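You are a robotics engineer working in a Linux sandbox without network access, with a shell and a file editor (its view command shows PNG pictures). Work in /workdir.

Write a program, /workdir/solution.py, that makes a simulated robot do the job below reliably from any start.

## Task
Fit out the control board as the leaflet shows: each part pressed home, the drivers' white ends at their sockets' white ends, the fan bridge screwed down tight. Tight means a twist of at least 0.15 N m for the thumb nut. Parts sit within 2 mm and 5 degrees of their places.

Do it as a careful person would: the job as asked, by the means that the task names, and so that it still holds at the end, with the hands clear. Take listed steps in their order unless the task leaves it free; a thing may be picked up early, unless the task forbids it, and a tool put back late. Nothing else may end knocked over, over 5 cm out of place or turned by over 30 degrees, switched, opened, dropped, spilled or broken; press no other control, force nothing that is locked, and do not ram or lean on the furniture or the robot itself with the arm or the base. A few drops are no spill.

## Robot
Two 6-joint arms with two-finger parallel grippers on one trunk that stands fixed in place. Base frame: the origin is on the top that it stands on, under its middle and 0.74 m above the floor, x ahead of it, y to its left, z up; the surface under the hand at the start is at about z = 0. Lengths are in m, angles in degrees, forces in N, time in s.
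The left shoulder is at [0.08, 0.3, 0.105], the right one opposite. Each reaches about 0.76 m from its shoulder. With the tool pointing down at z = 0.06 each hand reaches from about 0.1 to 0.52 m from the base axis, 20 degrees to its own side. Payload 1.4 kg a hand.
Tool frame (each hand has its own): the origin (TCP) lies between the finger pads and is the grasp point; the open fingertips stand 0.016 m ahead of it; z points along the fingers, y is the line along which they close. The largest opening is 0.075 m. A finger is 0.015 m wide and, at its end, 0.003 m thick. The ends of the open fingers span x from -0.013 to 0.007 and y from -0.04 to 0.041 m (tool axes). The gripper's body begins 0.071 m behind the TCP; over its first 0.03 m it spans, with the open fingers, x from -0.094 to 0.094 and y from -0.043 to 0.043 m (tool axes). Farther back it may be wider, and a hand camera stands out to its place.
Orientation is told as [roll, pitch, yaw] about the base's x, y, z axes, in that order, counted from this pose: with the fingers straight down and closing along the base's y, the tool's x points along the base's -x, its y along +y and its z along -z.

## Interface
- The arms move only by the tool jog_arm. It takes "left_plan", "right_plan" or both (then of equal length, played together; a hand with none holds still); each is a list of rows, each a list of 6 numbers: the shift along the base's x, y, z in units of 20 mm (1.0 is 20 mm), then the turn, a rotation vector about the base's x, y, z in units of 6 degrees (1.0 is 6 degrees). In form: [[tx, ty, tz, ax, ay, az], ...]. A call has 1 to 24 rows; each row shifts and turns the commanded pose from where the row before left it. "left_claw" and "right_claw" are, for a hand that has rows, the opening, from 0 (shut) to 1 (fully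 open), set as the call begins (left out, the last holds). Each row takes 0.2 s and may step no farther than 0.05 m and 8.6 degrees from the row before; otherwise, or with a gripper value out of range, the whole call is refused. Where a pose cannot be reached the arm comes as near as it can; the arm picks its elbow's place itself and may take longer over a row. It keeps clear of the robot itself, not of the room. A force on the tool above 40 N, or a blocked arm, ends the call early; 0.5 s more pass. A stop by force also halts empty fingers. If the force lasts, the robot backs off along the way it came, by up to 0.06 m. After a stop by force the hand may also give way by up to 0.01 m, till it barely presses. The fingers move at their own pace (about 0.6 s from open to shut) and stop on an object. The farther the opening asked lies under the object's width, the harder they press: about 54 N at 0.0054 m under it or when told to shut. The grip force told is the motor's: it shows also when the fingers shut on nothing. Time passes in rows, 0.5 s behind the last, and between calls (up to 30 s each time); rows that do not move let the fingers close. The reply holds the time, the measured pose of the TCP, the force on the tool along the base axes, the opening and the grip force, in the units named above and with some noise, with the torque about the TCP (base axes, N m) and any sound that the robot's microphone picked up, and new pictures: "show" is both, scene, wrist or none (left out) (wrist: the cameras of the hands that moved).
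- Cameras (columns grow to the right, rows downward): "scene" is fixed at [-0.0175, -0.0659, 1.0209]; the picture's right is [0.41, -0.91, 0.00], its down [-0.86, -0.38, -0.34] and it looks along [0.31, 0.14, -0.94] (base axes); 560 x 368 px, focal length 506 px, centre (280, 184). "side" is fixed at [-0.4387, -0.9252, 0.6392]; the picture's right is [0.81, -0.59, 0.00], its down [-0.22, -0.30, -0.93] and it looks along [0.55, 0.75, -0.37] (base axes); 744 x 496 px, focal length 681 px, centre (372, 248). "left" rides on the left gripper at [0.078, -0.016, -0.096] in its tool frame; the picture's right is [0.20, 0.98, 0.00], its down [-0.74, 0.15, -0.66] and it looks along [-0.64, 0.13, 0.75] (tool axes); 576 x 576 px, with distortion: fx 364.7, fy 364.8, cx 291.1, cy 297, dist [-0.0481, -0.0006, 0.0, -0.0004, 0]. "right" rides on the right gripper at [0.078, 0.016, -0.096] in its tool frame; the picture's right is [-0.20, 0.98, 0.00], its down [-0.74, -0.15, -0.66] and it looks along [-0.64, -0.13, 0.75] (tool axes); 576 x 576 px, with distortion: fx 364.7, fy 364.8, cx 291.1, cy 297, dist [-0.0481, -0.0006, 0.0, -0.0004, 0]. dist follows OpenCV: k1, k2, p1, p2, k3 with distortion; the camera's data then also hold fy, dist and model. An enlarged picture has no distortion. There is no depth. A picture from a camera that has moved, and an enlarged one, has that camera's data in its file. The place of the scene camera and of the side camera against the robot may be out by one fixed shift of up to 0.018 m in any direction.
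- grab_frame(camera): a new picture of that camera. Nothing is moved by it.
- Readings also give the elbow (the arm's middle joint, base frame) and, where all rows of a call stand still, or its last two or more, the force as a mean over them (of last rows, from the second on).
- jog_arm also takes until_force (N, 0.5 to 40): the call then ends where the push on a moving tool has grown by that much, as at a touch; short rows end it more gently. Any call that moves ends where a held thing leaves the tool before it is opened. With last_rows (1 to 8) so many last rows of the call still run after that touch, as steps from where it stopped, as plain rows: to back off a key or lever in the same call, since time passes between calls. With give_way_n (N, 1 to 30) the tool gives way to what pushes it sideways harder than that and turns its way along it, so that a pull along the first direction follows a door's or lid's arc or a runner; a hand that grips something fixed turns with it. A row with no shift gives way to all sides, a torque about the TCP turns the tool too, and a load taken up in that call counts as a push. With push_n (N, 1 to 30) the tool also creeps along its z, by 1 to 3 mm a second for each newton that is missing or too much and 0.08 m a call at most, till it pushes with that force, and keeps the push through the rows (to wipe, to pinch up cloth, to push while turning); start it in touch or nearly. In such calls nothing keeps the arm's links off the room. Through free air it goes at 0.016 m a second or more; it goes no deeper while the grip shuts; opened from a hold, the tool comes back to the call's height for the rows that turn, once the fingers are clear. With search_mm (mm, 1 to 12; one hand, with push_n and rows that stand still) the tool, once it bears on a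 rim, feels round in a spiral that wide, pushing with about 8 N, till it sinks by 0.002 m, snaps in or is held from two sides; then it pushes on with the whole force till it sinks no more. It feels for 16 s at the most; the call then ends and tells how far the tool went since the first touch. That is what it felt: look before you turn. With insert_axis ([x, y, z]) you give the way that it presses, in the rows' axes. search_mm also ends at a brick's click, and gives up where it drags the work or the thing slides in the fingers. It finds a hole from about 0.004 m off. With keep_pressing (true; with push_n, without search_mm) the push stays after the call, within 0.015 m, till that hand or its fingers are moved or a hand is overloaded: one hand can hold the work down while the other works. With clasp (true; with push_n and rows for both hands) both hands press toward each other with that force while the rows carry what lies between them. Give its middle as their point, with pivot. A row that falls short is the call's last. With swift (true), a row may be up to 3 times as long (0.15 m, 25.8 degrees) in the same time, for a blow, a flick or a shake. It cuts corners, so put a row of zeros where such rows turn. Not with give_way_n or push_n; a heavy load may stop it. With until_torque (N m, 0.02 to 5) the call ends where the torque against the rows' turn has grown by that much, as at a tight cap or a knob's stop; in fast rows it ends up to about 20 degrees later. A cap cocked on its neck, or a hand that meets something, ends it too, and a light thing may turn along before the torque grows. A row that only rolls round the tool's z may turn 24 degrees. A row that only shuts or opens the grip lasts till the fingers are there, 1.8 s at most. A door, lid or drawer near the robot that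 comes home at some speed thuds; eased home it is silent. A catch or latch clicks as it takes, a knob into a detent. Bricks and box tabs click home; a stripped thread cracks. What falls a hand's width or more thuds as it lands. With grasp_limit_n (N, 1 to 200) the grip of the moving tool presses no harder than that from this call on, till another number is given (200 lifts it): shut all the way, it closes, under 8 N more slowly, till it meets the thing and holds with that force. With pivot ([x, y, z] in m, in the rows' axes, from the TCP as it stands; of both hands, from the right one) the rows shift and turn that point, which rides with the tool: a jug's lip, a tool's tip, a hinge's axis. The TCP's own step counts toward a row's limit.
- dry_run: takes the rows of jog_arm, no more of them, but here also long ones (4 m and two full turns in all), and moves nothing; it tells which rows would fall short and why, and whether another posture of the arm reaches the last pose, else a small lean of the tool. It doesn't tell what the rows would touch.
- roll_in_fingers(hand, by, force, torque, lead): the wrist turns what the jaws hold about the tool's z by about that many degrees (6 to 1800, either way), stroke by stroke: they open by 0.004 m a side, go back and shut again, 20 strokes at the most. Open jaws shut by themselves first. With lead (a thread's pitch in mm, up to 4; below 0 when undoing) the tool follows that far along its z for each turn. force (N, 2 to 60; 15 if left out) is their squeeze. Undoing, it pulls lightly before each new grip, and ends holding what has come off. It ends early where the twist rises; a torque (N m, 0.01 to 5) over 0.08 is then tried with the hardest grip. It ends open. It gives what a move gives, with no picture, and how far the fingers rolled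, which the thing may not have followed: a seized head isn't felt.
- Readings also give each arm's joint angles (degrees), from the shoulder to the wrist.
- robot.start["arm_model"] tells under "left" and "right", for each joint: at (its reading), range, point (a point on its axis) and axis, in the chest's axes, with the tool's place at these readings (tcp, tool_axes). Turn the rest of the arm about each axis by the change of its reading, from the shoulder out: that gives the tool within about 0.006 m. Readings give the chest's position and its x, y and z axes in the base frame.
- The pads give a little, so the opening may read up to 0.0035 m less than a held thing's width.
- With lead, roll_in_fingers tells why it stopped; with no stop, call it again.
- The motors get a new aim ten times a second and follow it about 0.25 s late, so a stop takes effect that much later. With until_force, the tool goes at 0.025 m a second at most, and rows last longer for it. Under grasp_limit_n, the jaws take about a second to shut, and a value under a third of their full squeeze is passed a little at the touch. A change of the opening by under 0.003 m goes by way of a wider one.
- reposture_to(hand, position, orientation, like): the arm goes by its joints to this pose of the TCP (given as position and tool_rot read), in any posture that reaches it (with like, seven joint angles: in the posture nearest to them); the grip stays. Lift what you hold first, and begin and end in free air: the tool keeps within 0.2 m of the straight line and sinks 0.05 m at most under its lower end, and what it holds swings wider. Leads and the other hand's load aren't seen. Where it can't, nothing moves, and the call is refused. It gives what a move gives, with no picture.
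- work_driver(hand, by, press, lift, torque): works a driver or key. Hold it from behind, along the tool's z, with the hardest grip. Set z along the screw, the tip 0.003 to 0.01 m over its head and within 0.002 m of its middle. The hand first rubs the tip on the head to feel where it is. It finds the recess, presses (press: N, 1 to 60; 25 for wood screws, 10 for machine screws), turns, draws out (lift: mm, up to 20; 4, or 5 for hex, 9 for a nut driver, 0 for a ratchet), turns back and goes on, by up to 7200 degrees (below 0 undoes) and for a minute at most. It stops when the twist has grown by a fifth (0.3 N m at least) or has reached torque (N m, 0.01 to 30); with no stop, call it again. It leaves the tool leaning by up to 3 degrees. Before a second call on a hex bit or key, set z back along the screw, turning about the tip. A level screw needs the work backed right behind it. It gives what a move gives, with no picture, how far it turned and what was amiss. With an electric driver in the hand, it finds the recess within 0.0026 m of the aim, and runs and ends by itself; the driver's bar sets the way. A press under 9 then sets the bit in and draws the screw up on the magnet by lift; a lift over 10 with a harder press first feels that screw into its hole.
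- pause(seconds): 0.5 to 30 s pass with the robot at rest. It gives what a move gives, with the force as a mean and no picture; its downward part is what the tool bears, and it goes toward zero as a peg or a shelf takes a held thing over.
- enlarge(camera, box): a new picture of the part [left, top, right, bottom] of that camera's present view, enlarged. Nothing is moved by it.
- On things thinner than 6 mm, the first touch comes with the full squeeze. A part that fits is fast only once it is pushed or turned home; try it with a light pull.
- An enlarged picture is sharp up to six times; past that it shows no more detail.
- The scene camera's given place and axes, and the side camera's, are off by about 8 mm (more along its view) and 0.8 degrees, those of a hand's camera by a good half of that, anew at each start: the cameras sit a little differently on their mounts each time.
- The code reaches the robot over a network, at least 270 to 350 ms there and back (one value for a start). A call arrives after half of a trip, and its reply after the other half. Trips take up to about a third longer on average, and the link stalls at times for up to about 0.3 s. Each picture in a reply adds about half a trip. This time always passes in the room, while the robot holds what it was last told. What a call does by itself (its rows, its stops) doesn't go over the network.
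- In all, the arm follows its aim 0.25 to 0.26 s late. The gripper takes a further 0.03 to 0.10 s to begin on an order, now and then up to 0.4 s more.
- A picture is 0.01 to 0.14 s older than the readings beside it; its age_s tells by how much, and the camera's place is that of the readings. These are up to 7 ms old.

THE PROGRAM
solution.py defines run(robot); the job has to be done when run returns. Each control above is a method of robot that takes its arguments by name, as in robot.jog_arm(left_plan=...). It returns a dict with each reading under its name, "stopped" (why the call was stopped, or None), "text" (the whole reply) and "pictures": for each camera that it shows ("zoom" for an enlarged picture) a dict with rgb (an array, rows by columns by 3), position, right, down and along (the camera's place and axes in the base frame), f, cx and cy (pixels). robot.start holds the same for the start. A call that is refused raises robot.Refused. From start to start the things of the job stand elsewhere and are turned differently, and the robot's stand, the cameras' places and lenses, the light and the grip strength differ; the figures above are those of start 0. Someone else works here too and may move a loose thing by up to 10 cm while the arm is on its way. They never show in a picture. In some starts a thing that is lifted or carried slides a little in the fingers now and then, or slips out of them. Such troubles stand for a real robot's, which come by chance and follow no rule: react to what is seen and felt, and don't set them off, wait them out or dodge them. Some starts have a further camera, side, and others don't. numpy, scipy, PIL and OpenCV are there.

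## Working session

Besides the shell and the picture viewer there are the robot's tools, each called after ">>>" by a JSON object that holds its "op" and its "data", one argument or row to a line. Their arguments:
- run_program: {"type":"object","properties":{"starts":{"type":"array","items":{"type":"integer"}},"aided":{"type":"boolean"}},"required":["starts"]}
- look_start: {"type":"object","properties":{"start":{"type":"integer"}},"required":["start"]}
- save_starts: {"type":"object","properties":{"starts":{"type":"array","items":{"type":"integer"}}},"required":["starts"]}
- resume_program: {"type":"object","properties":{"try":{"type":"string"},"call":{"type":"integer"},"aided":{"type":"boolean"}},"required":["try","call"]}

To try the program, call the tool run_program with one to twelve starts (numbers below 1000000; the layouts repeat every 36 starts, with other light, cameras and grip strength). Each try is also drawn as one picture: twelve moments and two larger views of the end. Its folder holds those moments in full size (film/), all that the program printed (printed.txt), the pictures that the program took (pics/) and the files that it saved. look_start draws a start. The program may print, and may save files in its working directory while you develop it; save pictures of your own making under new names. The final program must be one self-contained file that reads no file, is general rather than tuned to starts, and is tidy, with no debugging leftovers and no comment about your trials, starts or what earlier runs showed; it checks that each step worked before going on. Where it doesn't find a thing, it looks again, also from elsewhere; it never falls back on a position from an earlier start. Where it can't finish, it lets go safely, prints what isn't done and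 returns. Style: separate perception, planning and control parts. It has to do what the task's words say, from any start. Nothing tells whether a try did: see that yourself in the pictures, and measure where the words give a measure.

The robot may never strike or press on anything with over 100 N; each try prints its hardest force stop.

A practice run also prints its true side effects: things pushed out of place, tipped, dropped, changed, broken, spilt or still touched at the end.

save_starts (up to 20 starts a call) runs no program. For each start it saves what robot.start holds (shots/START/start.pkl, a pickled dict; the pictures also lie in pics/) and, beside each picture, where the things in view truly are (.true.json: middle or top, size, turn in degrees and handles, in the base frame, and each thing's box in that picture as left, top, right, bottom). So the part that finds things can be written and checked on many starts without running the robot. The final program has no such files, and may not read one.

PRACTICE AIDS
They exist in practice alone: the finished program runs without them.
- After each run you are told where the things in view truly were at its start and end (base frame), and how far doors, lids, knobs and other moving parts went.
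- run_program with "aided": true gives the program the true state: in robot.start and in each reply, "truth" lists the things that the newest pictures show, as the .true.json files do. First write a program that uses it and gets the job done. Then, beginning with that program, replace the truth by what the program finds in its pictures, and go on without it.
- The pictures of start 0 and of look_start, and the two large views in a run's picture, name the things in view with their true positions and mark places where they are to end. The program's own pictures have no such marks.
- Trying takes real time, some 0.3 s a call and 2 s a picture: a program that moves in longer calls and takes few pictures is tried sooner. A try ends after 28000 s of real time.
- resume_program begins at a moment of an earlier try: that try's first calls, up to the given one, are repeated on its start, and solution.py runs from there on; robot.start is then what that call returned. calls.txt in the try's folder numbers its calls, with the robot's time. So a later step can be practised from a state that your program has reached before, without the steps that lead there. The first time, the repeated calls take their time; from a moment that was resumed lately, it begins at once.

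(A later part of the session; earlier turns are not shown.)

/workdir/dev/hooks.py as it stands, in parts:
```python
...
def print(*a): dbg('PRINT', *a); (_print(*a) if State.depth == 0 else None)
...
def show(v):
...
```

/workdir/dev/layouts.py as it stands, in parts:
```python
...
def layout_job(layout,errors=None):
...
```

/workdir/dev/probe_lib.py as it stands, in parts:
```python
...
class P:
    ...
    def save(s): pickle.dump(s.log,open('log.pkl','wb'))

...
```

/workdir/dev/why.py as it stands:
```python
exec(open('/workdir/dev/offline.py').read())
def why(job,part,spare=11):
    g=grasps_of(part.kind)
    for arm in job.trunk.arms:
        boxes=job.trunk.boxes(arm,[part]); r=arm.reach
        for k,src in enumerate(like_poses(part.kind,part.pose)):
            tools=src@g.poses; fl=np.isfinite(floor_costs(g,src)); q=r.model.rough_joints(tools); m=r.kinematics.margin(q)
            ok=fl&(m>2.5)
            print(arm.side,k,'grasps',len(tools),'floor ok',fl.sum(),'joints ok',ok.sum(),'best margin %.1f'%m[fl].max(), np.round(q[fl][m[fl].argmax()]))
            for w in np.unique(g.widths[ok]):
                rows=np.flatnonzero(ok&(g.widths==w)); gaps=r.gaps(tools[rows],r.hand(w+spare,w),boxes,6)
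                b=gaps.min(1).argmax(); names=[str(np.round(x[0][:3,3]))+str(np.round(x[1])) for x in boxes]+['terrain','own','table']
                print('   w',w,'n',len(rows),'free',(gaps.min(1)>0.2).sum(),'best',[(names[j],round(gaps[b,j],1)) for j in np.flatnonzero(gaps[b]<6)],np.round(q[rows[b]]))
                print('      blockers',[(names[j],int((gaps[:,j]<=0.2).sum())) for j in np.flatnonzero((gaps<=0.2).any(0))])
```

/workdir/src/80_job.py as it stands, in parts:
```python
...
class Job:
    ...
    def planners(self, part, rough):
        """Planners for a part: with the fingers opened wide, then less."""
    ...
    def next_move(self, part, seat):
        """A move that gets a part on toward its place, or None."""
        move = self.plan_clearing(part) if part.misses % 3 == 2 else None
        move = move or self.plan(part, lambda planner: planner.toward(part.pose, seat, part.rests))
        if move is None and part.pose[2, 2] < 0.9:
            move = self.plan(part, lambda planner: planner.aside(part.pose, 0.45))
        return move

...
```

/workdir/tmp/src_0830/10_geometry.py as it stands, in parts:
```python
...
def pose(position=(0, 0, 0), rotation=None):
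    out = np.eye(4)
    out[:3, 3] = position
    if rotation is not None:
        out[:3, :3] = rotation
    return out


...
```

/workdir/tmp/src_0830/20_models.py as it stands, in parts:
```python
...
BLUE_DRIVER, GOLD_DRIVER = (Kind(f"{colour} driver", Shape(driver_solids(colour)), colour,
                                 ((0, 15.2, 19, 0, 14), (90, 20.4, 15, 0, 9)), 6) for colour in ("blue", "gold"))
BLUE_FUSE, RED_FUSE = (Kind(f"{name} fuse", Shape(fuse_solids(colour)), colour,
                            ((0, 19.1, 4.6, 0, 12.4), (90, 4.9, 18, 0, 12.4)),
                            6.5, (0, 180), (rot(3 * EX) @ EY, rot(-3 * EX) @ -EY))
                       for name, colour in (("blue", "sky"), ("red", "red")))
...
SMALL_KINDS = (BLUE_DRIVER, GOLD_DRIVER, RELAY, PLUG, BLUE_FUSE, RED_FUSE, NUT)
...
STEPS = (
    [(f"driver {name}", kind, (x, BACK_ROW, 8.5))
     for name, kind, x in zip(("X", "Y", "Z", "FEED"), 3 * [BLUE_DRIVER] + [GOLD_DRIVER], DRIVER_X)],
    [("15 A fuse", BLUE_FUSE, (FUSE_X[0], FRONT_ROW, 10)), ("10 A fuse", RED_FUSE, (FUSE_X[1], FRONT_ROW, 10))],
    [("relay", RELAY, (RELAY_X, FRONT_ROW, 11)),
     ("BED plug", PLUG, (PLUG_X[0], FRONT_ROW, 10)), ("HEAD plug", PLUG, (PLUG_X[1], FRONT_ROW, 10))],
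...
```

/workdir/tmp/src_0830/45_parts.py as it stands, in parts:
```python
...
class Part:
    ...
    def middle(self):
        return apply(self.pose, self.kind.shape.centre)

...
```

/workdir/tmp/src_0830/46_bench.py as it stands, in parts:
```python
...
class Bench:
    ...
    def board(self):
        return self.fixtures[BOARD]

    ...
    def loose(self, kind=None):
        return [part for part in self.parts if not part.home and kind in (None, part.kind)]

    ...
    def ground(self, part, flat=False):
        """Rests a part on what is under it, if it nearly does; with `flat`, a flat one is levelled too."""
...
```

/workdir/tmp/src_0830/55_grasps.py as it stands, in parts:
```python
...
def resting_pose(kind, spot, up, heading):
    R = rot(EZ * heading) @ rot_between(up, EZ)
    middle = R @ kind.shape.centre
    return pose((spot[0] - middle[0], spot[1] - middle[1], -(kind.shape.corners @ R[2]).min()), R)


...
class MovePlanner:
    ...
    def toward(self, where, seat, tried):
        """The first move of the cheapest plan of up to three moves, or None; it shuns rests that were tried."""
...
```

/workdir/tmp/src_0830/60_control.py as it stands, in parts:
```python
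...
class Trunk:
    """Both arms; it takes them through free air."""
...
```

>>> {"op": "run_program", "data": {
  "starts": [222,225,232,233]
}}

```text
start 222: the program ran to its end; ended at 2138 s after 990 calls; force stops 0; side effects: none; picture: runs/033_start222/film.png
truly, at the start (base frame, m): fan bridge middle [0.421, 0.207, 0.008], turned 82.0 degrees; stepper driver middle [0.278, 0.326, 0.012], turned -35.0 degrees; stepper driver middle [0.194, 0.121, 0.012], turned 110.0 degrees; stepper driver middle [0.279, 0.286, 0.008], turned 80.0 degrees; stepper driver middle [0.313, 0.17, 0.017], turned -83.0 degrees; terminal plug middle [0.493, -0.042, 0.012], turned -47.0 degrees; terminal plug middle [0.465, -0.164, 0.012], turned 56.0 degrees; blade fuse middle [0.221, -0.124, 0.007], turned -14.0 degrees; blade fuse middle [0.392, -0.165, 0.002], turned -18.0 degrees; plug-in relay middle [0.228, 0.035, 0.017], turned -9.0 degrees; thumb nut middle [0.466, 0.002, 0.011], turned 23.0 degrees; thumb nut middle [0.384, -0.355, 0.011], turned -67.0 degrees; antistatic pad middle [0.29, 0.2, 0.003], turned -90.0 degrees; magnifying glass middle [0.57, 0.33, 0.009], turned 176.0 degrees; turntable platter middle [0.408, 0.465, 0.018], turned 20.0 degrees; planet gear middle [0.258, 0.401, 0.007], turned -24.0 degrees
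truly, at the end (base frame, m): fan bridge middle [0.376, -0.015, 0.054], turned 90.0 degrees; stepper driver middle [0.377, -0.03, 0.029], turned -90.0 degrees; stepper driver middle [0.377, 0.03, 0.029], turned -90.0 degrees; stepper driver middle [0.377, 0.0, 0.029], turned -91.0 degrees; stepper driver middle [0.377, -0.06, 0.029], turned -90.0 degrees; terminal plug middle [0.319, 0.053, 0.029], turned -90.0 degrees; terminal plug middle [0.319, 0.021, 0.029], turned -91.0 degrees; blade fuse middle [0.319, -0.012, 0.028], turned -90.0 degrees; blade fuse middle [0.319, -0.045, 0.028], turned 90.0 degrees; plug-in relay middle [0.319, -0.081, 0.035], turned -91.0 degrees; thumb nut middle [0.377, 0.061, 0.063], turned -167.0 degrees; thumb nut middle [0.377, -0.091, 0.063], turned -104.0 degrees; planet gear middle [0.258, 0.401, 0.007], turned -24.0 degrees; scrap tray middle [0.275, -0.42, 0.014], turned -90.0 degrees; planet gear middle [0.276, 0.476, 0.007], turned -46.0 degrees; new hotend middle [0.268, -0.527, 0.011], turned -96.0 degrees
15 A fuse: the blue fuse could not be lined up; trying again
15 A fuse: the blue fuse could not be lined up; trying again
The board is fitted out.

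start 225: the program ran to its end; ended at 1908 s after 877 calls; force stops 0; side effects: none; picture: runs/033_start225/film.png
truly, at the start (base frame, m): fan bridge middle [0.393, 0.196, 0.008], turned 94.0 degrees; stepper driver middle [0.203, 0.31, 0.012], turned 130.0 degrees; stepper driver middle [0.171, 0.103, 0.012], turned 174.0 degrees; stepper driver middle [0.167, 0.238, 0.012], turned 20.0 degrees; stepper driver middle [0.306, 0.123, 0.008], turned -96.0 degrees; terminal plug middle [0.181, -0.101, 0.012], turned 75.0 degrees; terminal plug middle [0.334, -0.123, 0.012], turned 17.0 degrees; blade fuse middle [0.168, 0.004, 0.002], turned -111.0 degrees; blade fuse middle [0.394, -0.271, 0.002], turned 3.0 degrees; plug-in relay middle [0.218, 0.004, 0.017], turned -133.0 degrees; thumb nut middle [0.217, -0.041, 0.011], turned 152.0 degrees; thumb nut middle [0.265, -0.065, 0.011], turned -166.0 degrees; parts stand middle [0.29, -0.23, 0.008], turned -90.0 degrees; antistatic pad middle [0.297, 0.211, 0.003], turned -96.0 degrees; magnifying glass middle [0.57, 0.33, 0.009], turned 176.0 degrees; turntable platter middle [0.408, 0.465, 0.018], turned 20.0 degrees
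truly, at the end (base frame, m): fan bridge middle [0.378, -0.015, 0.054], turned 90.0 degrees; stepper driver middle [0.377, -0.03, 0.029], turned -89.0 degrees; stepper driver middle [0.377, 0.03, 0.029], turned -89.0 degrees; stepper driver middle [0.377, 0.0, 0.029], turned -89.0 degrees; stepper driver middle [0.377, -0.06, 0.031], turned -90.0 degrees; terminal plug middle [0.319, 0.021, 0.029], turned -90.0 degrees; terminal plug middle [0.319, 0.053, 0.029], turned -90.0 degrees; blade fuse middle [0.319, -0.012, 0.028], turned 90.0 degrees; blade fuse middle [0.319, -0.045, 0.028], turned 90.0 degrees; plug-in relay middle [0.319, -0.081, 0.035], turned -90.0 degrees; thumb nut middle [0.377, -0.091, 0.063], turned 124.0 degrees; thumb nut middle [0.377, 0.061, 0.063], turned -102.0 degrees; planet gear middle [0.258, 0.401, 0.007], turned -24.0 degrees; scrap tray middle [0.275, -0.42, 0.014], turned -90.0 degrees; planet gear middle [0.276, 0.476, 0.007], turned -46.0 degrees; new hotend middle [0.268, -0.527, 0.011], turned -96.0 degrees
The board is fitted out.

start 232: the program ran to its end; ended at 1940 s after 887 calls; force stops 0; side effects: none; picture: runs/033_start232/film.png
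truly, at the start (base frame, m): fan bridge middle [0.428, 0.227, 0.008], turned -86.0 degrees; stepper driver middle [0.238, 0.273, 0.012], turned -24.0 degrees; stepper driver middle [0.2, 0.001, 0.008], turned -93.0 degrees; stepper driver middle [0.329, 0.116, 0.012], turned -52.0 degrees; stepper driver middle [0.308, 0.216, 0.012], turned -163.0 degrees; terminal plug middle [0.461, -0.043, 0.012], turned -144.0 degrees; terminal plug middle [0.484, -0.286, 0.012], turned -94.0 degrees; blade fuse middle [0.35, -0.341, 0.002], turned -161.0 degrees; blade fuse middle [0.263, 0.084, 0.002], turned 13.0 degrees; plug-in relay middle [0.444, -0.31, 0.017], turned 15.0 degrees; thumb nut middle [0.427, 0.105, 0.011], turned -9.0 degrees; thumb nut middle [0.189, -0.336, 0.011], turned 174.0 degrees; parts stand middle [0.29, -0.23, 0.008], turned -90.0 degrees; magnifying glass middle [0.57, 0.33, 0.009], turned 176.0 degrees; turntable platter middle [0.408, 0.465, 0.018], turned 20.0 degrees; planet gear middle [0.258, 0.401, 0.007], turned -24.0 degrees
truly, at the end (base frame, m): fan bridge middle [0.377, -0.015, 0.054], turned 90.0 degrees; stepper driver middle [0.377, -0.03, 0.029], turned -90.0 degrees; stepper driver middle [0.377, 0.0, 0.029], turned -90.0 degrees; stepper driver middle [0.377, 0.03, 0.029], turned -90.0 degrees; stepper driver middle [0.377, -0.06, 0.029], turned -90.0 degrees; terminal plug middle [0.319, 0.053, 0.029], turned -90.0 degrees; terminal plug middle [0.319, 0.021, 0.029], turned -90.0 degrees; blade fuse middle [0.319, -0.012, 0.028], turned 90.0 degrees; blade fuse middle [0.319, -0.045, 0.028], turned 90.0 degrees; plug-in relay middle [0.319, -0.081, 0.035], turned -91.0 degrees; thumb nut middle [0.377, 0.061, 0.063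], turned -128.0 degrees; thumb nut middle [0.377, -0.091, 0.063], turned 169.0 degrees; planet gear middle [0.258, 0.401, 0.007], turned -24.0 degrees; scrap tray middle [0.275, -0.42, 0.014], turned -90.0 degrees; planet gear middle [0.276, 0.476, 0.007], turned -46.0 degrees; new hotend middle [0.268, -0.527, 0.011], turned -96.0 degrees
driver Z: the blue driver is not where it was; trying again
right nut: the right arm stopped early: out of reach; trying again
right nut: the right arm stopped early: out of reach; trying again
The board is fitted out.

start 233: the program ran to its end; ended at 1795 s after 819 calls; force stops 0; side effects: none; picture: runs/033_start233/film.png
truly, at the start (base frame, m): fan bridge middle [0.447, 0.149, 0.008], turned -78.0 degrees; stepper driver middle [0.362, 0.262, 0.012], turned -6.0 degrees; stepper driver middle [0.173, 0.158, 0.017], turned -134.0 degrees; stepper driver middle [0.349, 0.202, 0.012], turned -135.0 degrees; stepper driver middle [0.185, 0.111, 0.008], turned 27.0 degrees; terminal plug middle [0.43, -0.34, 0.012], turned -88.0 degrees; terminal plug middle [0.173, 0.004, 0.012], turned -113.0 degrees; blade fuse middle [0.391, -0.171, 0.002], turned -28.0 degrees; blade fuse middle [0.21, -0.113, 0.002], turned 121.0 degrees; plug-in relay middle [0.161, -0.057, 0.017], turned 174.0 degrees; thumb nut middle [0.48, -0.131, 0.011], turned -57.0 degrees; thumb nut middle [0.378, -0.289, 0.011], turned -6.0 degrees; parts stand middle [0.29, -0.23, 0.008], turned -90.0 degrees; magnifying glass middle [0.57, 0.33, 0.009], turned 176.0 degrees; turntable platter middle [0.408, 0.465, 0.018], turned 20.0 degrees; scrap tray middle [0.275, -0.42, 0.014], turned -90.0 degrees
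truly, at the end (base frame, m): fan bridge middle [0.447, 0.149, 0.008], turned -78.0 degrees; stepper driver middle [0.377, -0.03, 0.029], turned -90.0 degrees; stepper driver middle [0.377, 0.0, 0.029], turned -90.0 degrees; stepper driver middle [0.377, 0.03, 0.029], turned -90.0 degrees; stepper driver middle [0.377, -0.06, 0.029], turned -91.0 degrees; terminal plug middle [0.43, -0.34, 0.012], turned -88.0 degrees; terminal plug middle [0.173, 0.004, 0.012], turned -113.0 degrees; blade fuse middle [0.43, -0.208, 0.002], turned 1.0 degrees; plug-in relay middle [0.161, -0.057, 0.017], turned 174.0 degrees; thumb nut middle [0.48, -0.131, 0.011], turned -57.0 degrees; thumb nut middle [0.378, -0.289, 0.011], turned -6.0 degrees; scrap tray middle [0.275, -0.42, 0.014], turned -90.0 degrees; planet gear middle [0.258, 0.401, 0.007], turned -24.0 degrees; planet gear middle [0.276, 0.476, 0.007], turned -46.0 degrees; new hotend middle [0.268, -0.527, 0.011], turned -96.0 degrees; planet gear middle [0.258, 0.551, 0.007], turned -68.0 degrees
Not done: 15 A fuse, relay, BED plug, HEAD plug, fan bridge, left nut, right nut
```

```bash
cd /workdir; cat > dev/sheet.py <<'EOF'
import sys,glob
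from PIL import Image, ImageDraw
run,a,b=sys.argv[1],int(sys.argv[2]),int(sys.argv[3]); S=int(sys.argv[4]) if len(sys.argv)>4 else 120; out=sys.argv[5] if len(sys.argv)>5 else 'tmp/v.png'
fs=[f for f in glob.glob(f'runs/{run}/pics/*zoom*.png')]
num=lambda f:int(f.split('/')[-1].split('_')[0])
sel=sorted([f for f in fs if a<=num(f)<=b],key=num)
W=1560//S; im=Image.new('RGB',(W*S,((len(sel)+W-1)//W)*S))
for i,f in enumerate(sel):
    t=Image.open(f).convert('RGB').resize((S,S)); ImageDraw.Draw(t).text((2,2),str(num(f)),fill='yellow'); im.paste(t,(i%W*S,i//W*S))
im.save(out)
EOF
python3 dev/sheet.py 033_start233 230 2000 110; python3 dev/sheet.py 033_start225 190 330 156 tmp/w.png
```

```text
(no output)
```

View /workdir/tmp/v.png

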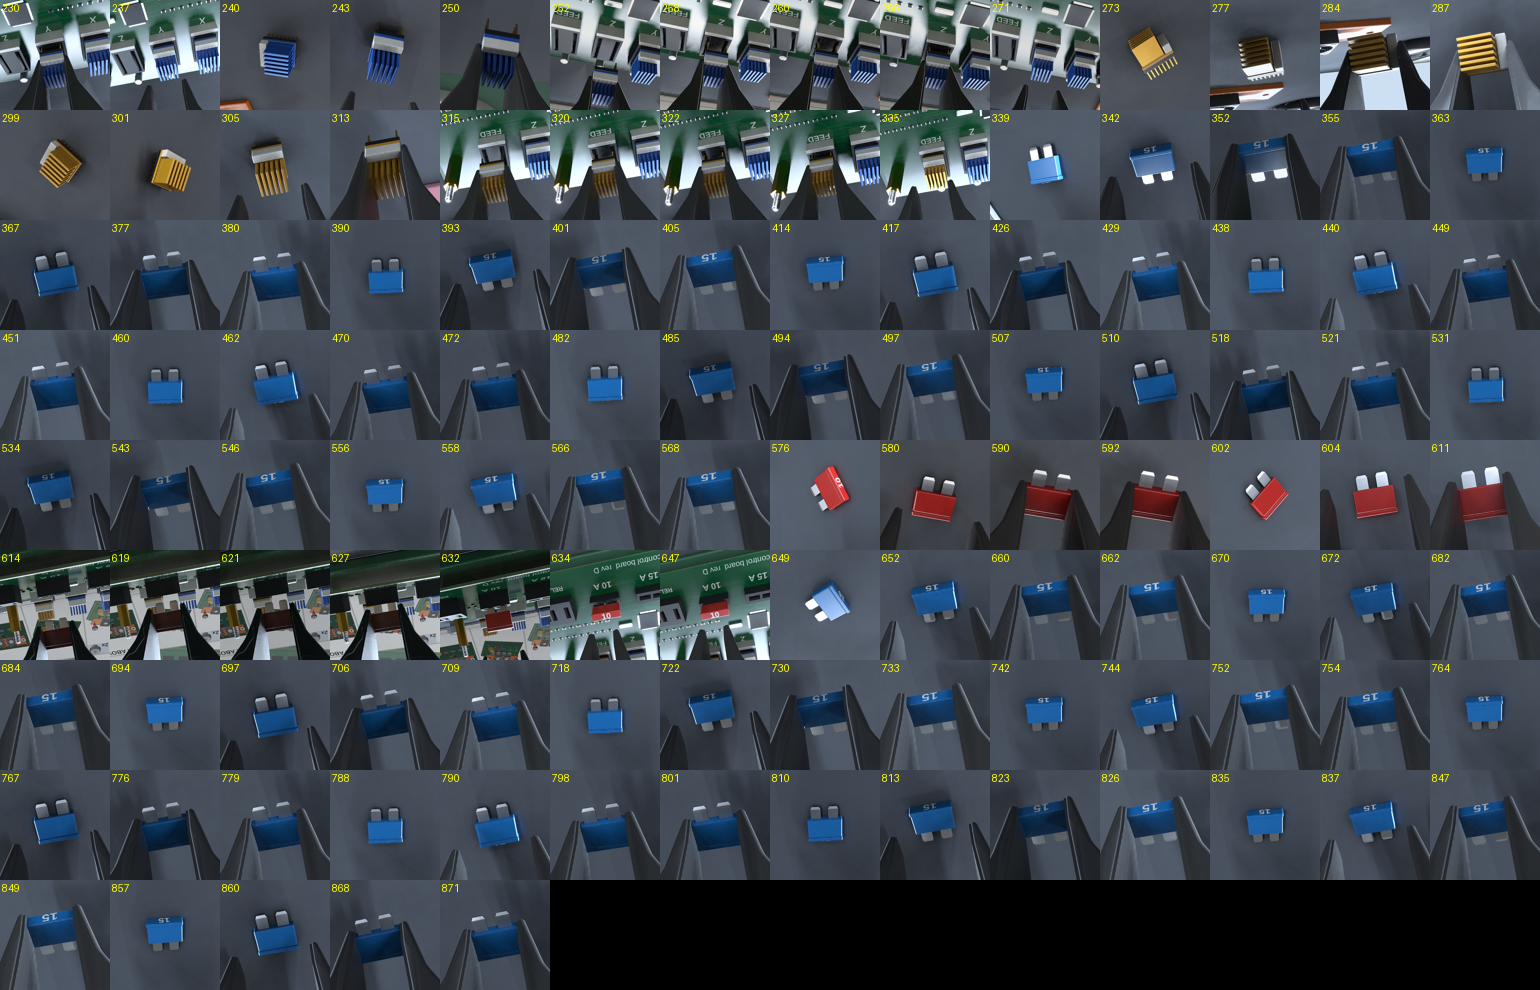

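View /workdir/tmp/w.png

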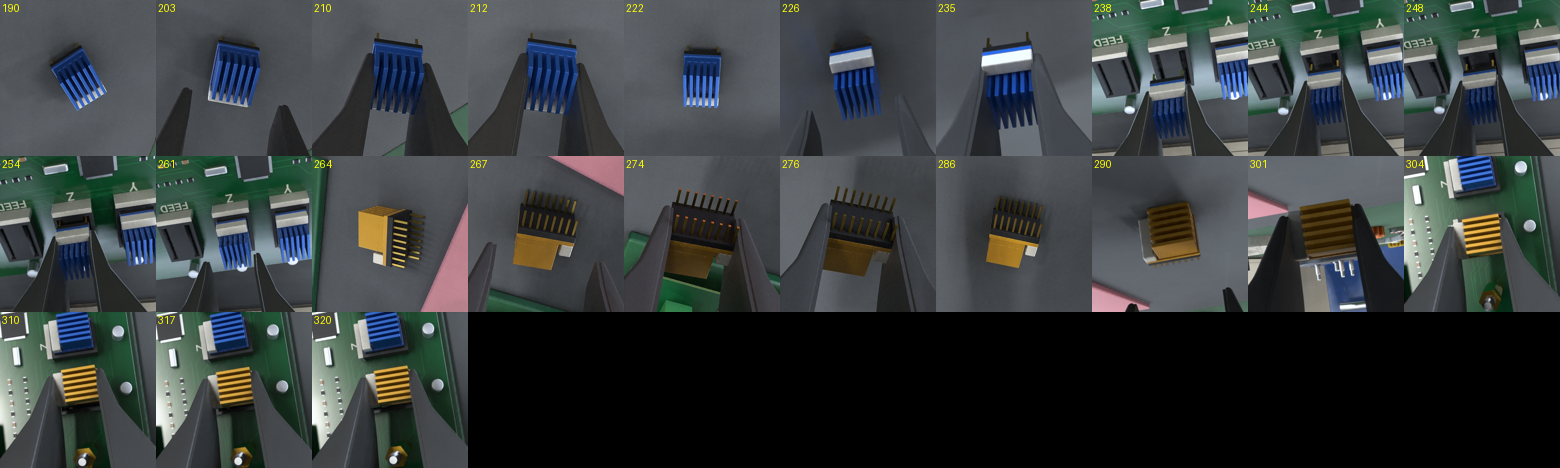

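```bash
cd /workdir; cat dev/t104.py; cat dev/layouts.py | head -80; cat dev/offline.py; python3 dev/sheet.py 033_start225 321 345 300 tmp/w.png
```

```text
exec(open('/workdir/dev/layouts.py').read())
Trunk.has_room=lambda s,side,t:True
Eyes.inspect=lambda s,p:None
def play(layout):
    job=layout_job(layout); b=job.bench; out=[]
    for step in STEPS:
        for name,kind,place in step:
            kind={GOLD_DRIVER:BLUE_DRIVER,RED_FUSE:BLUE_FUSE}.get(kind,kind); seat=b.board@pose(place)
            part=min(b.loose(kind),key=lambda p:np.linalg.norm(p.middle-seat[:3,3])); notes=[]; first=show(part)
            for k in range(7):
                others=[o for o in b.loose() if o is not part]; target=bounding_boxes(kind.shape,seat)
                hind=[o for o in others if box_gaps(o.corners[None],np.zeros(len(o.corners)),target,9).min()<4]
                move=None if hind else job.next_move(part,seat); who=part
                if move is None:
                    try: who,move=job.room_for(part,seat,hind or others)
                    except Setback as e: notes.append('FAIL'); break
                notes.append(('' if who is part else show(who)+':')+show(move).split(' org')[0]+' q3 %.0f'%job.trunk.arms[move.arm].model.rough_joints(move.source@move.grasp)[2])
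                who.pose=move.target
                if move.final: break
                who.rests+=(move.target[2,:3],); b.ground(who,flat=True)
            else: notes.append('ENDLESS')
            part.pose,part.home=seat,True
            if len(notes)>1 or notes[0]=='FAIL' or move.cost>14: print(layout,first,' | '.join(notes),flush=True)
for layout in map(int,sys.argv[1:]): 
    t0=time.process_time(); play(layout); print(layout,'cpu %.0f'%(time.process_time()-t0),flush=True)
exec(open('/workdir/dev/why.py').read())
from truth import things
TERR=pickle.load(open('/workdir/tmp/terrains.pkl','rb'))
def truth_parts(layout):
    out=[]; nd=nf=0
    for t in things(layout):
        n=t['name']; c=np.array(t['centre'])*1000; h=(t['foot_top_z'][1]-t['foot_top_z'][0])*1000
        kind={'stepper driver':BLUE_DRIVER,'terminal plug':PLUG,'blade fuse':BLUE_FUSE,'plug-in relay':RELAY,'thumb nut':NUT,'fan bridge':BRIDGE}.get(n)
        if kind is None: continue
        size=np.array(t['size'])*1000; tilt=t['tilt']
        if tilt<60 or tilt>120: R=rot(EZ*t['yaw'])@rot(EX*tilt)
        elif abs(h-size[1])<abs(h-size[0]) or kind is NUT: R=rot(EZ*t['yaw'])@rot(EX*tilt)
        else: R=rot(EZ*t['yaw'])@rot(EY*tilt)
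        T=pose(c-R@kind.shape.centre,R); T[2,3]+=max(t['foot_top_z'][0]*1000,0)-apply(T,kind.shape.corners)[:,2].min()
        out.append(Part(kind,T,np.eye(6)))
    return out
def layout_job(layout,errors=None):
    st=pickle.load(open(f'/workdir/shots/{layout}/start.pkl','rb')); job=Job(NS(start=st)); b=job.bench
    b.fixtures[BOARD]=pose((347,-15,15.6),rot(-90*EZ))
    free=(CELLS[...,0]<560)|(np.abs(CELLS[...,1])>140); free&=CELLS[...,0]<660
    for t in things(layout):
        c=np.array(t['centre'])*1000; T=pose((*c[:2],0),rot(EZ*t['yaw']))
        if t['name']=='parts stand': b.fixtures[STAND]=T
        elif t['name']=='antistatic pad': b.fixtures[PAD]=T
        elif t['name'] not in ('stepper driver','terminal plug','blade fuse','plug-in relay','thumb nut','fan bridge') and t['foot_top_z'][1]<0.06 and t['size'][0]<0.25:
            s=np.array(t['size'])*500; free&=~hull_of(apply(T,[(a*s[0],d*s[1],0) for a in(-1,1) for d in(-1,1)]))
    b.parts=truth_parts(layout)
    b.terrain.free=free|grown(union(hull_of(c) for c in b.outlines()),8); b.terrain.shown=~NOWHERE; b.terrain.paper=~free&(CELLS[...,0]>=560)&(np.abs(CELLS[...,1])<=140); b.terrain.update()
    return job
exec(open('/workdir/dev/env.py').read())
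KINDS_ALL=[*SMALL_KINDS,BRIDGE]; SHAPES={k.name:k.shape for k in KINDS_ALL}|{'board':BOARD,'pad':PAD,'stand':STAND}
_h=open('/workdir/dev/hooks.py').read()
exec(_h[_h.index('def restore('):_h.index('_advance =')]); exec(_h[_h.index('def show('):_h.index('def trace(')])
def shp(n): return SHAPES[n] if n in SHAPES else gripper_shape(n)
def job_of(run,which=-1,n=None):
    s=int(run.split('start')[1].split('_')[0]); import os
    f=f'/workdir/shots/{s}/start.pkl'
    st=pickle.load(open(f if os.path.exists(f) else f'/workdir/shots/{s%36}/start.pkl','rb'))
    job=Job(NS(start=st)); states=[k for t,k in logof(run) if t=='state']
    restore(job,states[which] if n is None else [k for k in states if k['n']<=n][-1]); return job
```

View /workdir/runs/033_start233/film.png

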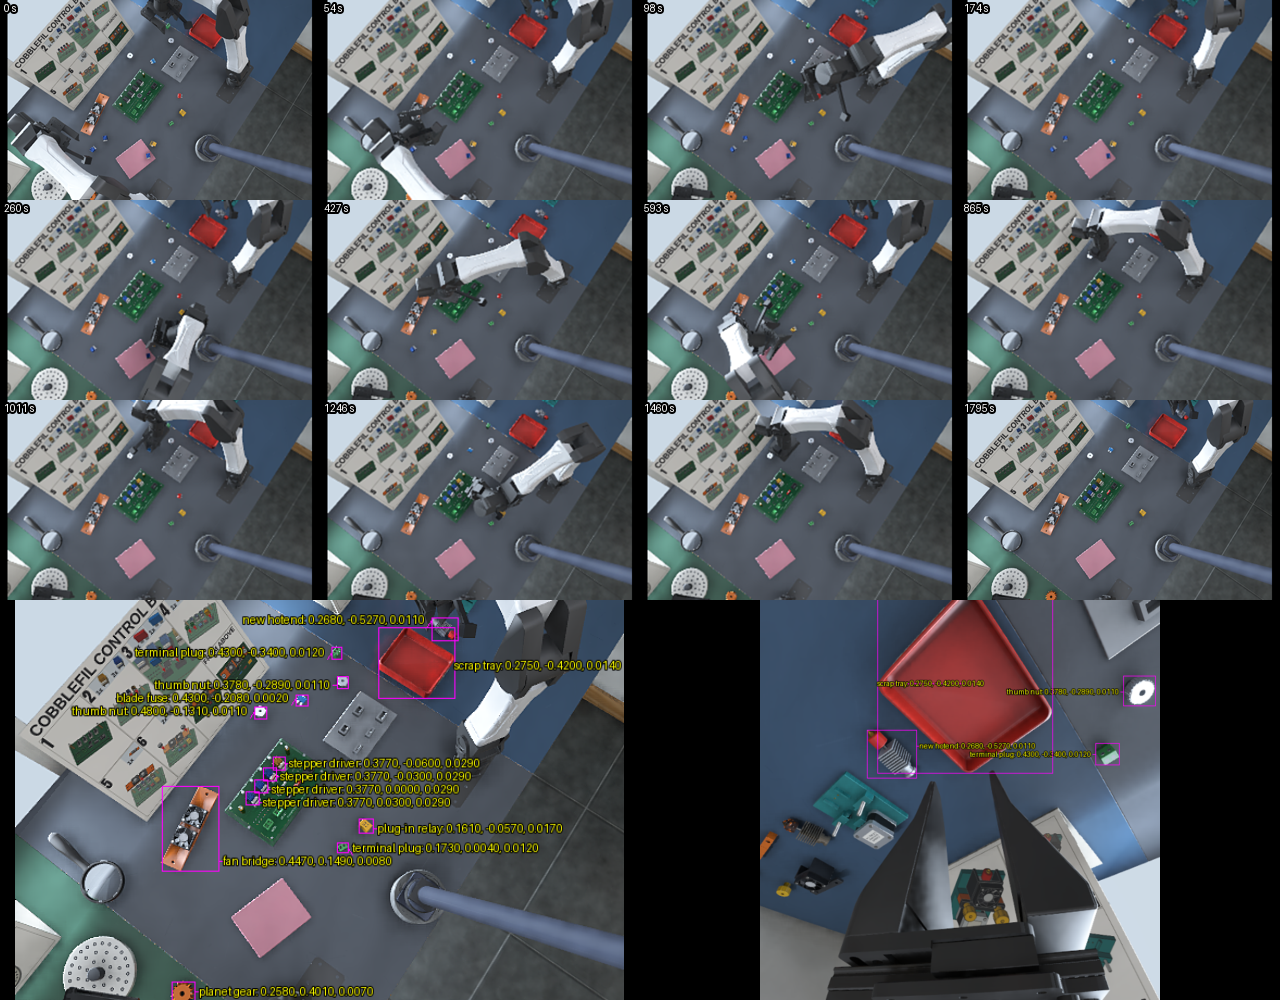

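```bash
cd /workdir; cat > dev/t110.py <<'EOF'
exec(open('/workdir/dev/layouts.py').read())
Trunk.has_room=lambda s,side,t:True
job=layout_job(17); b=job.bench
for (name,kind,place),p in zip(STEPS[0],b.loose(BLUE_DRIVER)): p.pose,p.home=b.board@pose(place),True
seat=b.board@pose(STEPS[1][0][2])
part=max(b.loose(BLUE_FUSE),key=lambda p:p.middle[0]); print(show(part))
for yaw in (None,0,180):
    if yaw is not None: part.pose=resting_pose(part.kind,(430,-208),part.kind.rests[0],yaw+90)
    part.rests=()
    for k in range(4):
        pl=job.planners(part,False)[0]; print('spots',np.array(pl.spots)[:,:2].tolist())
        m=pl.toward(part.pose,seat,part.rests); print(show(part),show(m),flush=True)
        if m is None: m=job.next_move(part,seat); print('   next',show(m))
        if m is None or m.final: break
        part.pose=m.target; part.rests+=(m.target[2,:3],); b.ground(part,flat=True)
    print()
EOF
time python3 dev/t110.py
```

```text
blue fuse@[ 391. -171.    2.] up[0.  1.  0.1]
spots [[415.0, -195.0], [190.0, 120.0], [295.0, 195.0], [220.0, 240.0]]
blue fuse@[ 391. -171.    2.] up[0.  1.  0.1] Move(16.0 R w19+11 lean -42>45 final up[0. 0. 1.] org[-2.4  0.  21.1])

spots [[430.0, -210.0], [190.0, 120.0], [295.0, 195.0], [220.0, 240.0]]
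blue fuse@[ 430. -208.    2.] up[0.  1.  0.1] None
   next Move(13.9 R w19+11 lean 2>2 [ 430. -207.] up[0. 1. 0.] org[ 5.2  0.  15.2])
spots [[430.0, -210.0], [190.0, 120.0], [295.0, 195.0], [220.0, 240.0]]
blue fuse@[ 430. -210.    2.] up[0.  1.  0.1] Move(29.0 R w19+11 lean -2>-1 [ 433. -211.] up[ 0. -1.  0.] org[-7.2  0.  15.2])
spots [[430.0, -210.0], [190.0, 120.0], [295.0, 195.0], [220.0, 240.0]]
blue fuse@[ 430. -210.    2.] up[ 0.  -1.   0.1] Move(14.9 L w19+11 lean -42>45 final up[0. 0. 1.] org[-2.4  0.  21.1])

spots [[430.0, -210.0], [190.0, 120.0], [295.0, 195.0], [220.0, 240.0]]
blue fuse@[ 430. -208.    2.] up[0.  1.  0.1] Move(16.0 R w19+11 lean -42>45 final up[0. 0. 1.] org[-2.4  0.  21.1])

real	0m29.252s
user	0m27.417s
sys	0m1.643s
```

View /workdir/tmp/w.png

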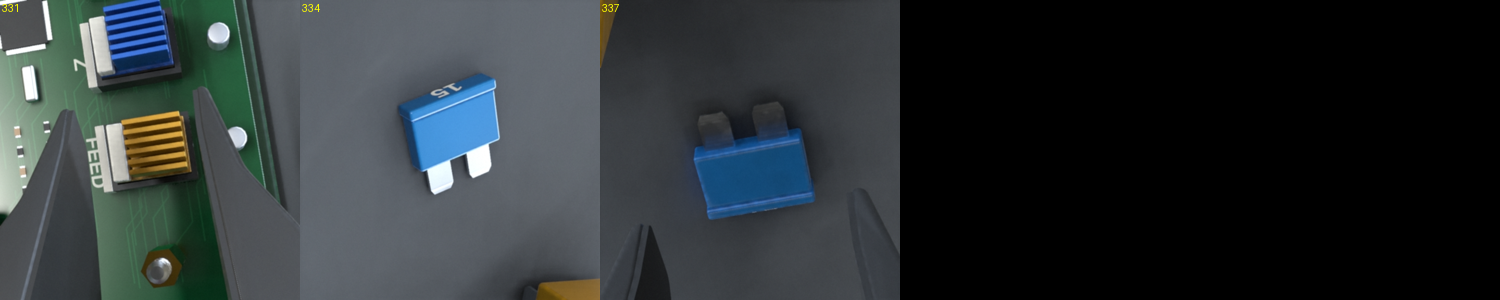

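```bash
cd /workdir; sed -n 300,345p runs/033_start225/calls.txt | tr '\n' ';'; echo; sed -n 1,40p src/45_parts.py; sed -n '/^def fit_shape/,/^def /p' src/30_fit.py; python3 - <<'EOF'
exec(open('/workdir/dev/env.py').read())
for k in SMALL_KINDS: print(k.name,k.shape.lo[:,2].min(),k.shape.hi[:,2].max(),k.shape.centre)
EOF
```

```text
300 633.5 s jog_arm;301 635.0 s jog_arm;302 637.3 s jog_arm;303 637.6 s enlarge;304 643.6 s jog_arm;305 644.9 s jog_arm;306 645.2 s enlarge;307 648.1 s jog_arm;308 649.7 s jog_arm;309 650.9 s jog_arm;310 652.2 s jog_arm;311 653.5 s jog_arm;312 654.9 s jog_arm;313 656.9 s jog_arm;314 662.2 s jog_arm;315 665.7 s jog_arm;316 666.0 s enlarge;317 673.3 s jog_arm;318 673.6 s enlarge;319 675.4 s jog_arm;320 677.3 s jog_arm;321 679.0 s jog_arm;322 680.8 s jog_arm;323 682.3 s jog_arm;324 683.7 s jog_arm;325 685.2 s jog_arm;326 686.6 s jog_arm;327 688.8 s jog_arm;328 689.1 s enlarge;329 694.6 s jog_arm;330 695.0 s enlarge;331 697.8 s jog_arm;332 699.4 s jog_arm;333 701.1 s jog_arm;334 702.8 s jog_arm;335 704.4 s jog_arm;336 704.7 s enlarge;337 706.8 s jog_arm;338 707.1 s enlarge;339 709.1 s jog_arm;340 709.4 s enlarge;341 711.4 s jog_arm;342 712.8 s jog_arm;343 714.2 s jog_arm;344 715.6 s jog_arm;345 717.2 s jog_arm;


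# ======================================================================================
# Perception: the parts and what else lies about
# ======================================================================================

@dataclass(eq=False)
class Part:
    """A part as last seen.

    `covariance` tells how sure its pose is, `misses` how often in a row it could not be taken,
    and `rests` how it has been set down so far.
    """
    kind: Kind
    pose: np.ndarray
    covariance: np.ndarray
    home: bool = False
    setbacks: int = 0
    misses: int = 0
    rests: tuple = ()

    @property
    def middle(self):
        return apply(self.pose, self.kind.shape.centre)

    @property
    def corners(self):
        return apply(self.pose, self.kind.shape.corners)


@dataclass
class Sighting:
    """A part fitted to pictures, the evidence for it, and the least share of its edges that they show."""
    part: Part
    evidence: float
    support: float


def like_poses(kind, where):
    return np.array([where @ pose(rotation=rot(EZ * turn)) for turn in kind.turns])
def fit_shape(view, shape, start, prior, reach=1.5, blockers=(), expected=None, quick=False):
    """Moves a shape from its start pose till its edges lie on the picture's, up to `reach` mm away."""
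    expected = start if expected is None else expected
    scale = view.f / max(view.depth(apply(start, shape.centre)), 60.0)
    ranges = [max(reach * scale, 3.0)]
    while ranges[-1] > 4.0:
        ranges.append(ranges[-1] / (2.5 if quick else 2.0))
    where, information = start, prior
    for search in ranges + ([] if quick else [2.5]):
        step = max(1, int(round(search / 7)))
        outline = Outline(view, shape, where, 7.0 if quick or step > 1 else 4.0, blockers, coarse=search > 1.2 * scale)
        if len(outline) < 12:
            return Fit(where, prior)
        offsets, strengths = outline.candidates(view, int(np.ceil(search / step)), step)
        J = outline.jacobian(view, where)
        bias, move = difference(expected, where), np.zeros(6)
        for width in np.maximum(search * np.array([0.6, 0.45, 0.35, 0.25, 0.2]), 0.6):
            misses = offsets - (J @ move)[:, None]
            weights = strengths * np.exp(-0.5 * (misses / width) ** 2)
            total = weights.sum(1)
            target = (weights * offsets).sum(1) / (total + 1e-9)
            weight = total / (total + 0.25) / (4 * width) ** 2
            information = J.T @ (J * weight[:, None]) + prior
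            move = np.linalg.solve(information, J.T @ (weight * target) + prior @ bias)
        where = nudged(where, move)
    misses = offsets - (J @ move)[:, None]
    found = np.minimum((strengths * np.exp(-0.5 * (misses / 1.2) ** 2)).max(1) / shape.crispness, 1.1)
    contrast = outline.materials[0] != outline.materials[1]
    length = (7.0 if quick else 4.0) / scale
    evidence = length * np.sum(found - np.where(contrast, 0.45, 0.2))
    return Fit(where, information, float(found[contrast].mean()) if contrast.any() else 0.0, evidence, len(outline))


def likeness(rgb, material):
blue driver -6.0 17.0 [ 0.  -0.   5.5]
gold driver -6.0 17.0 [ 0.  -0.   5.5]
relay -9.0 25.23 [0.   0.   8.12]
plug -7.9 15.03 [ 0.   -0.27  3.56]
blue fuse -6.5 12.4 [0.   0.   2.95]
red fuse -6.5 12.4 [0.   0.   2.95]
thumb nut -0.03 22.060000000000002 [ 0.    0.   11.02]
```

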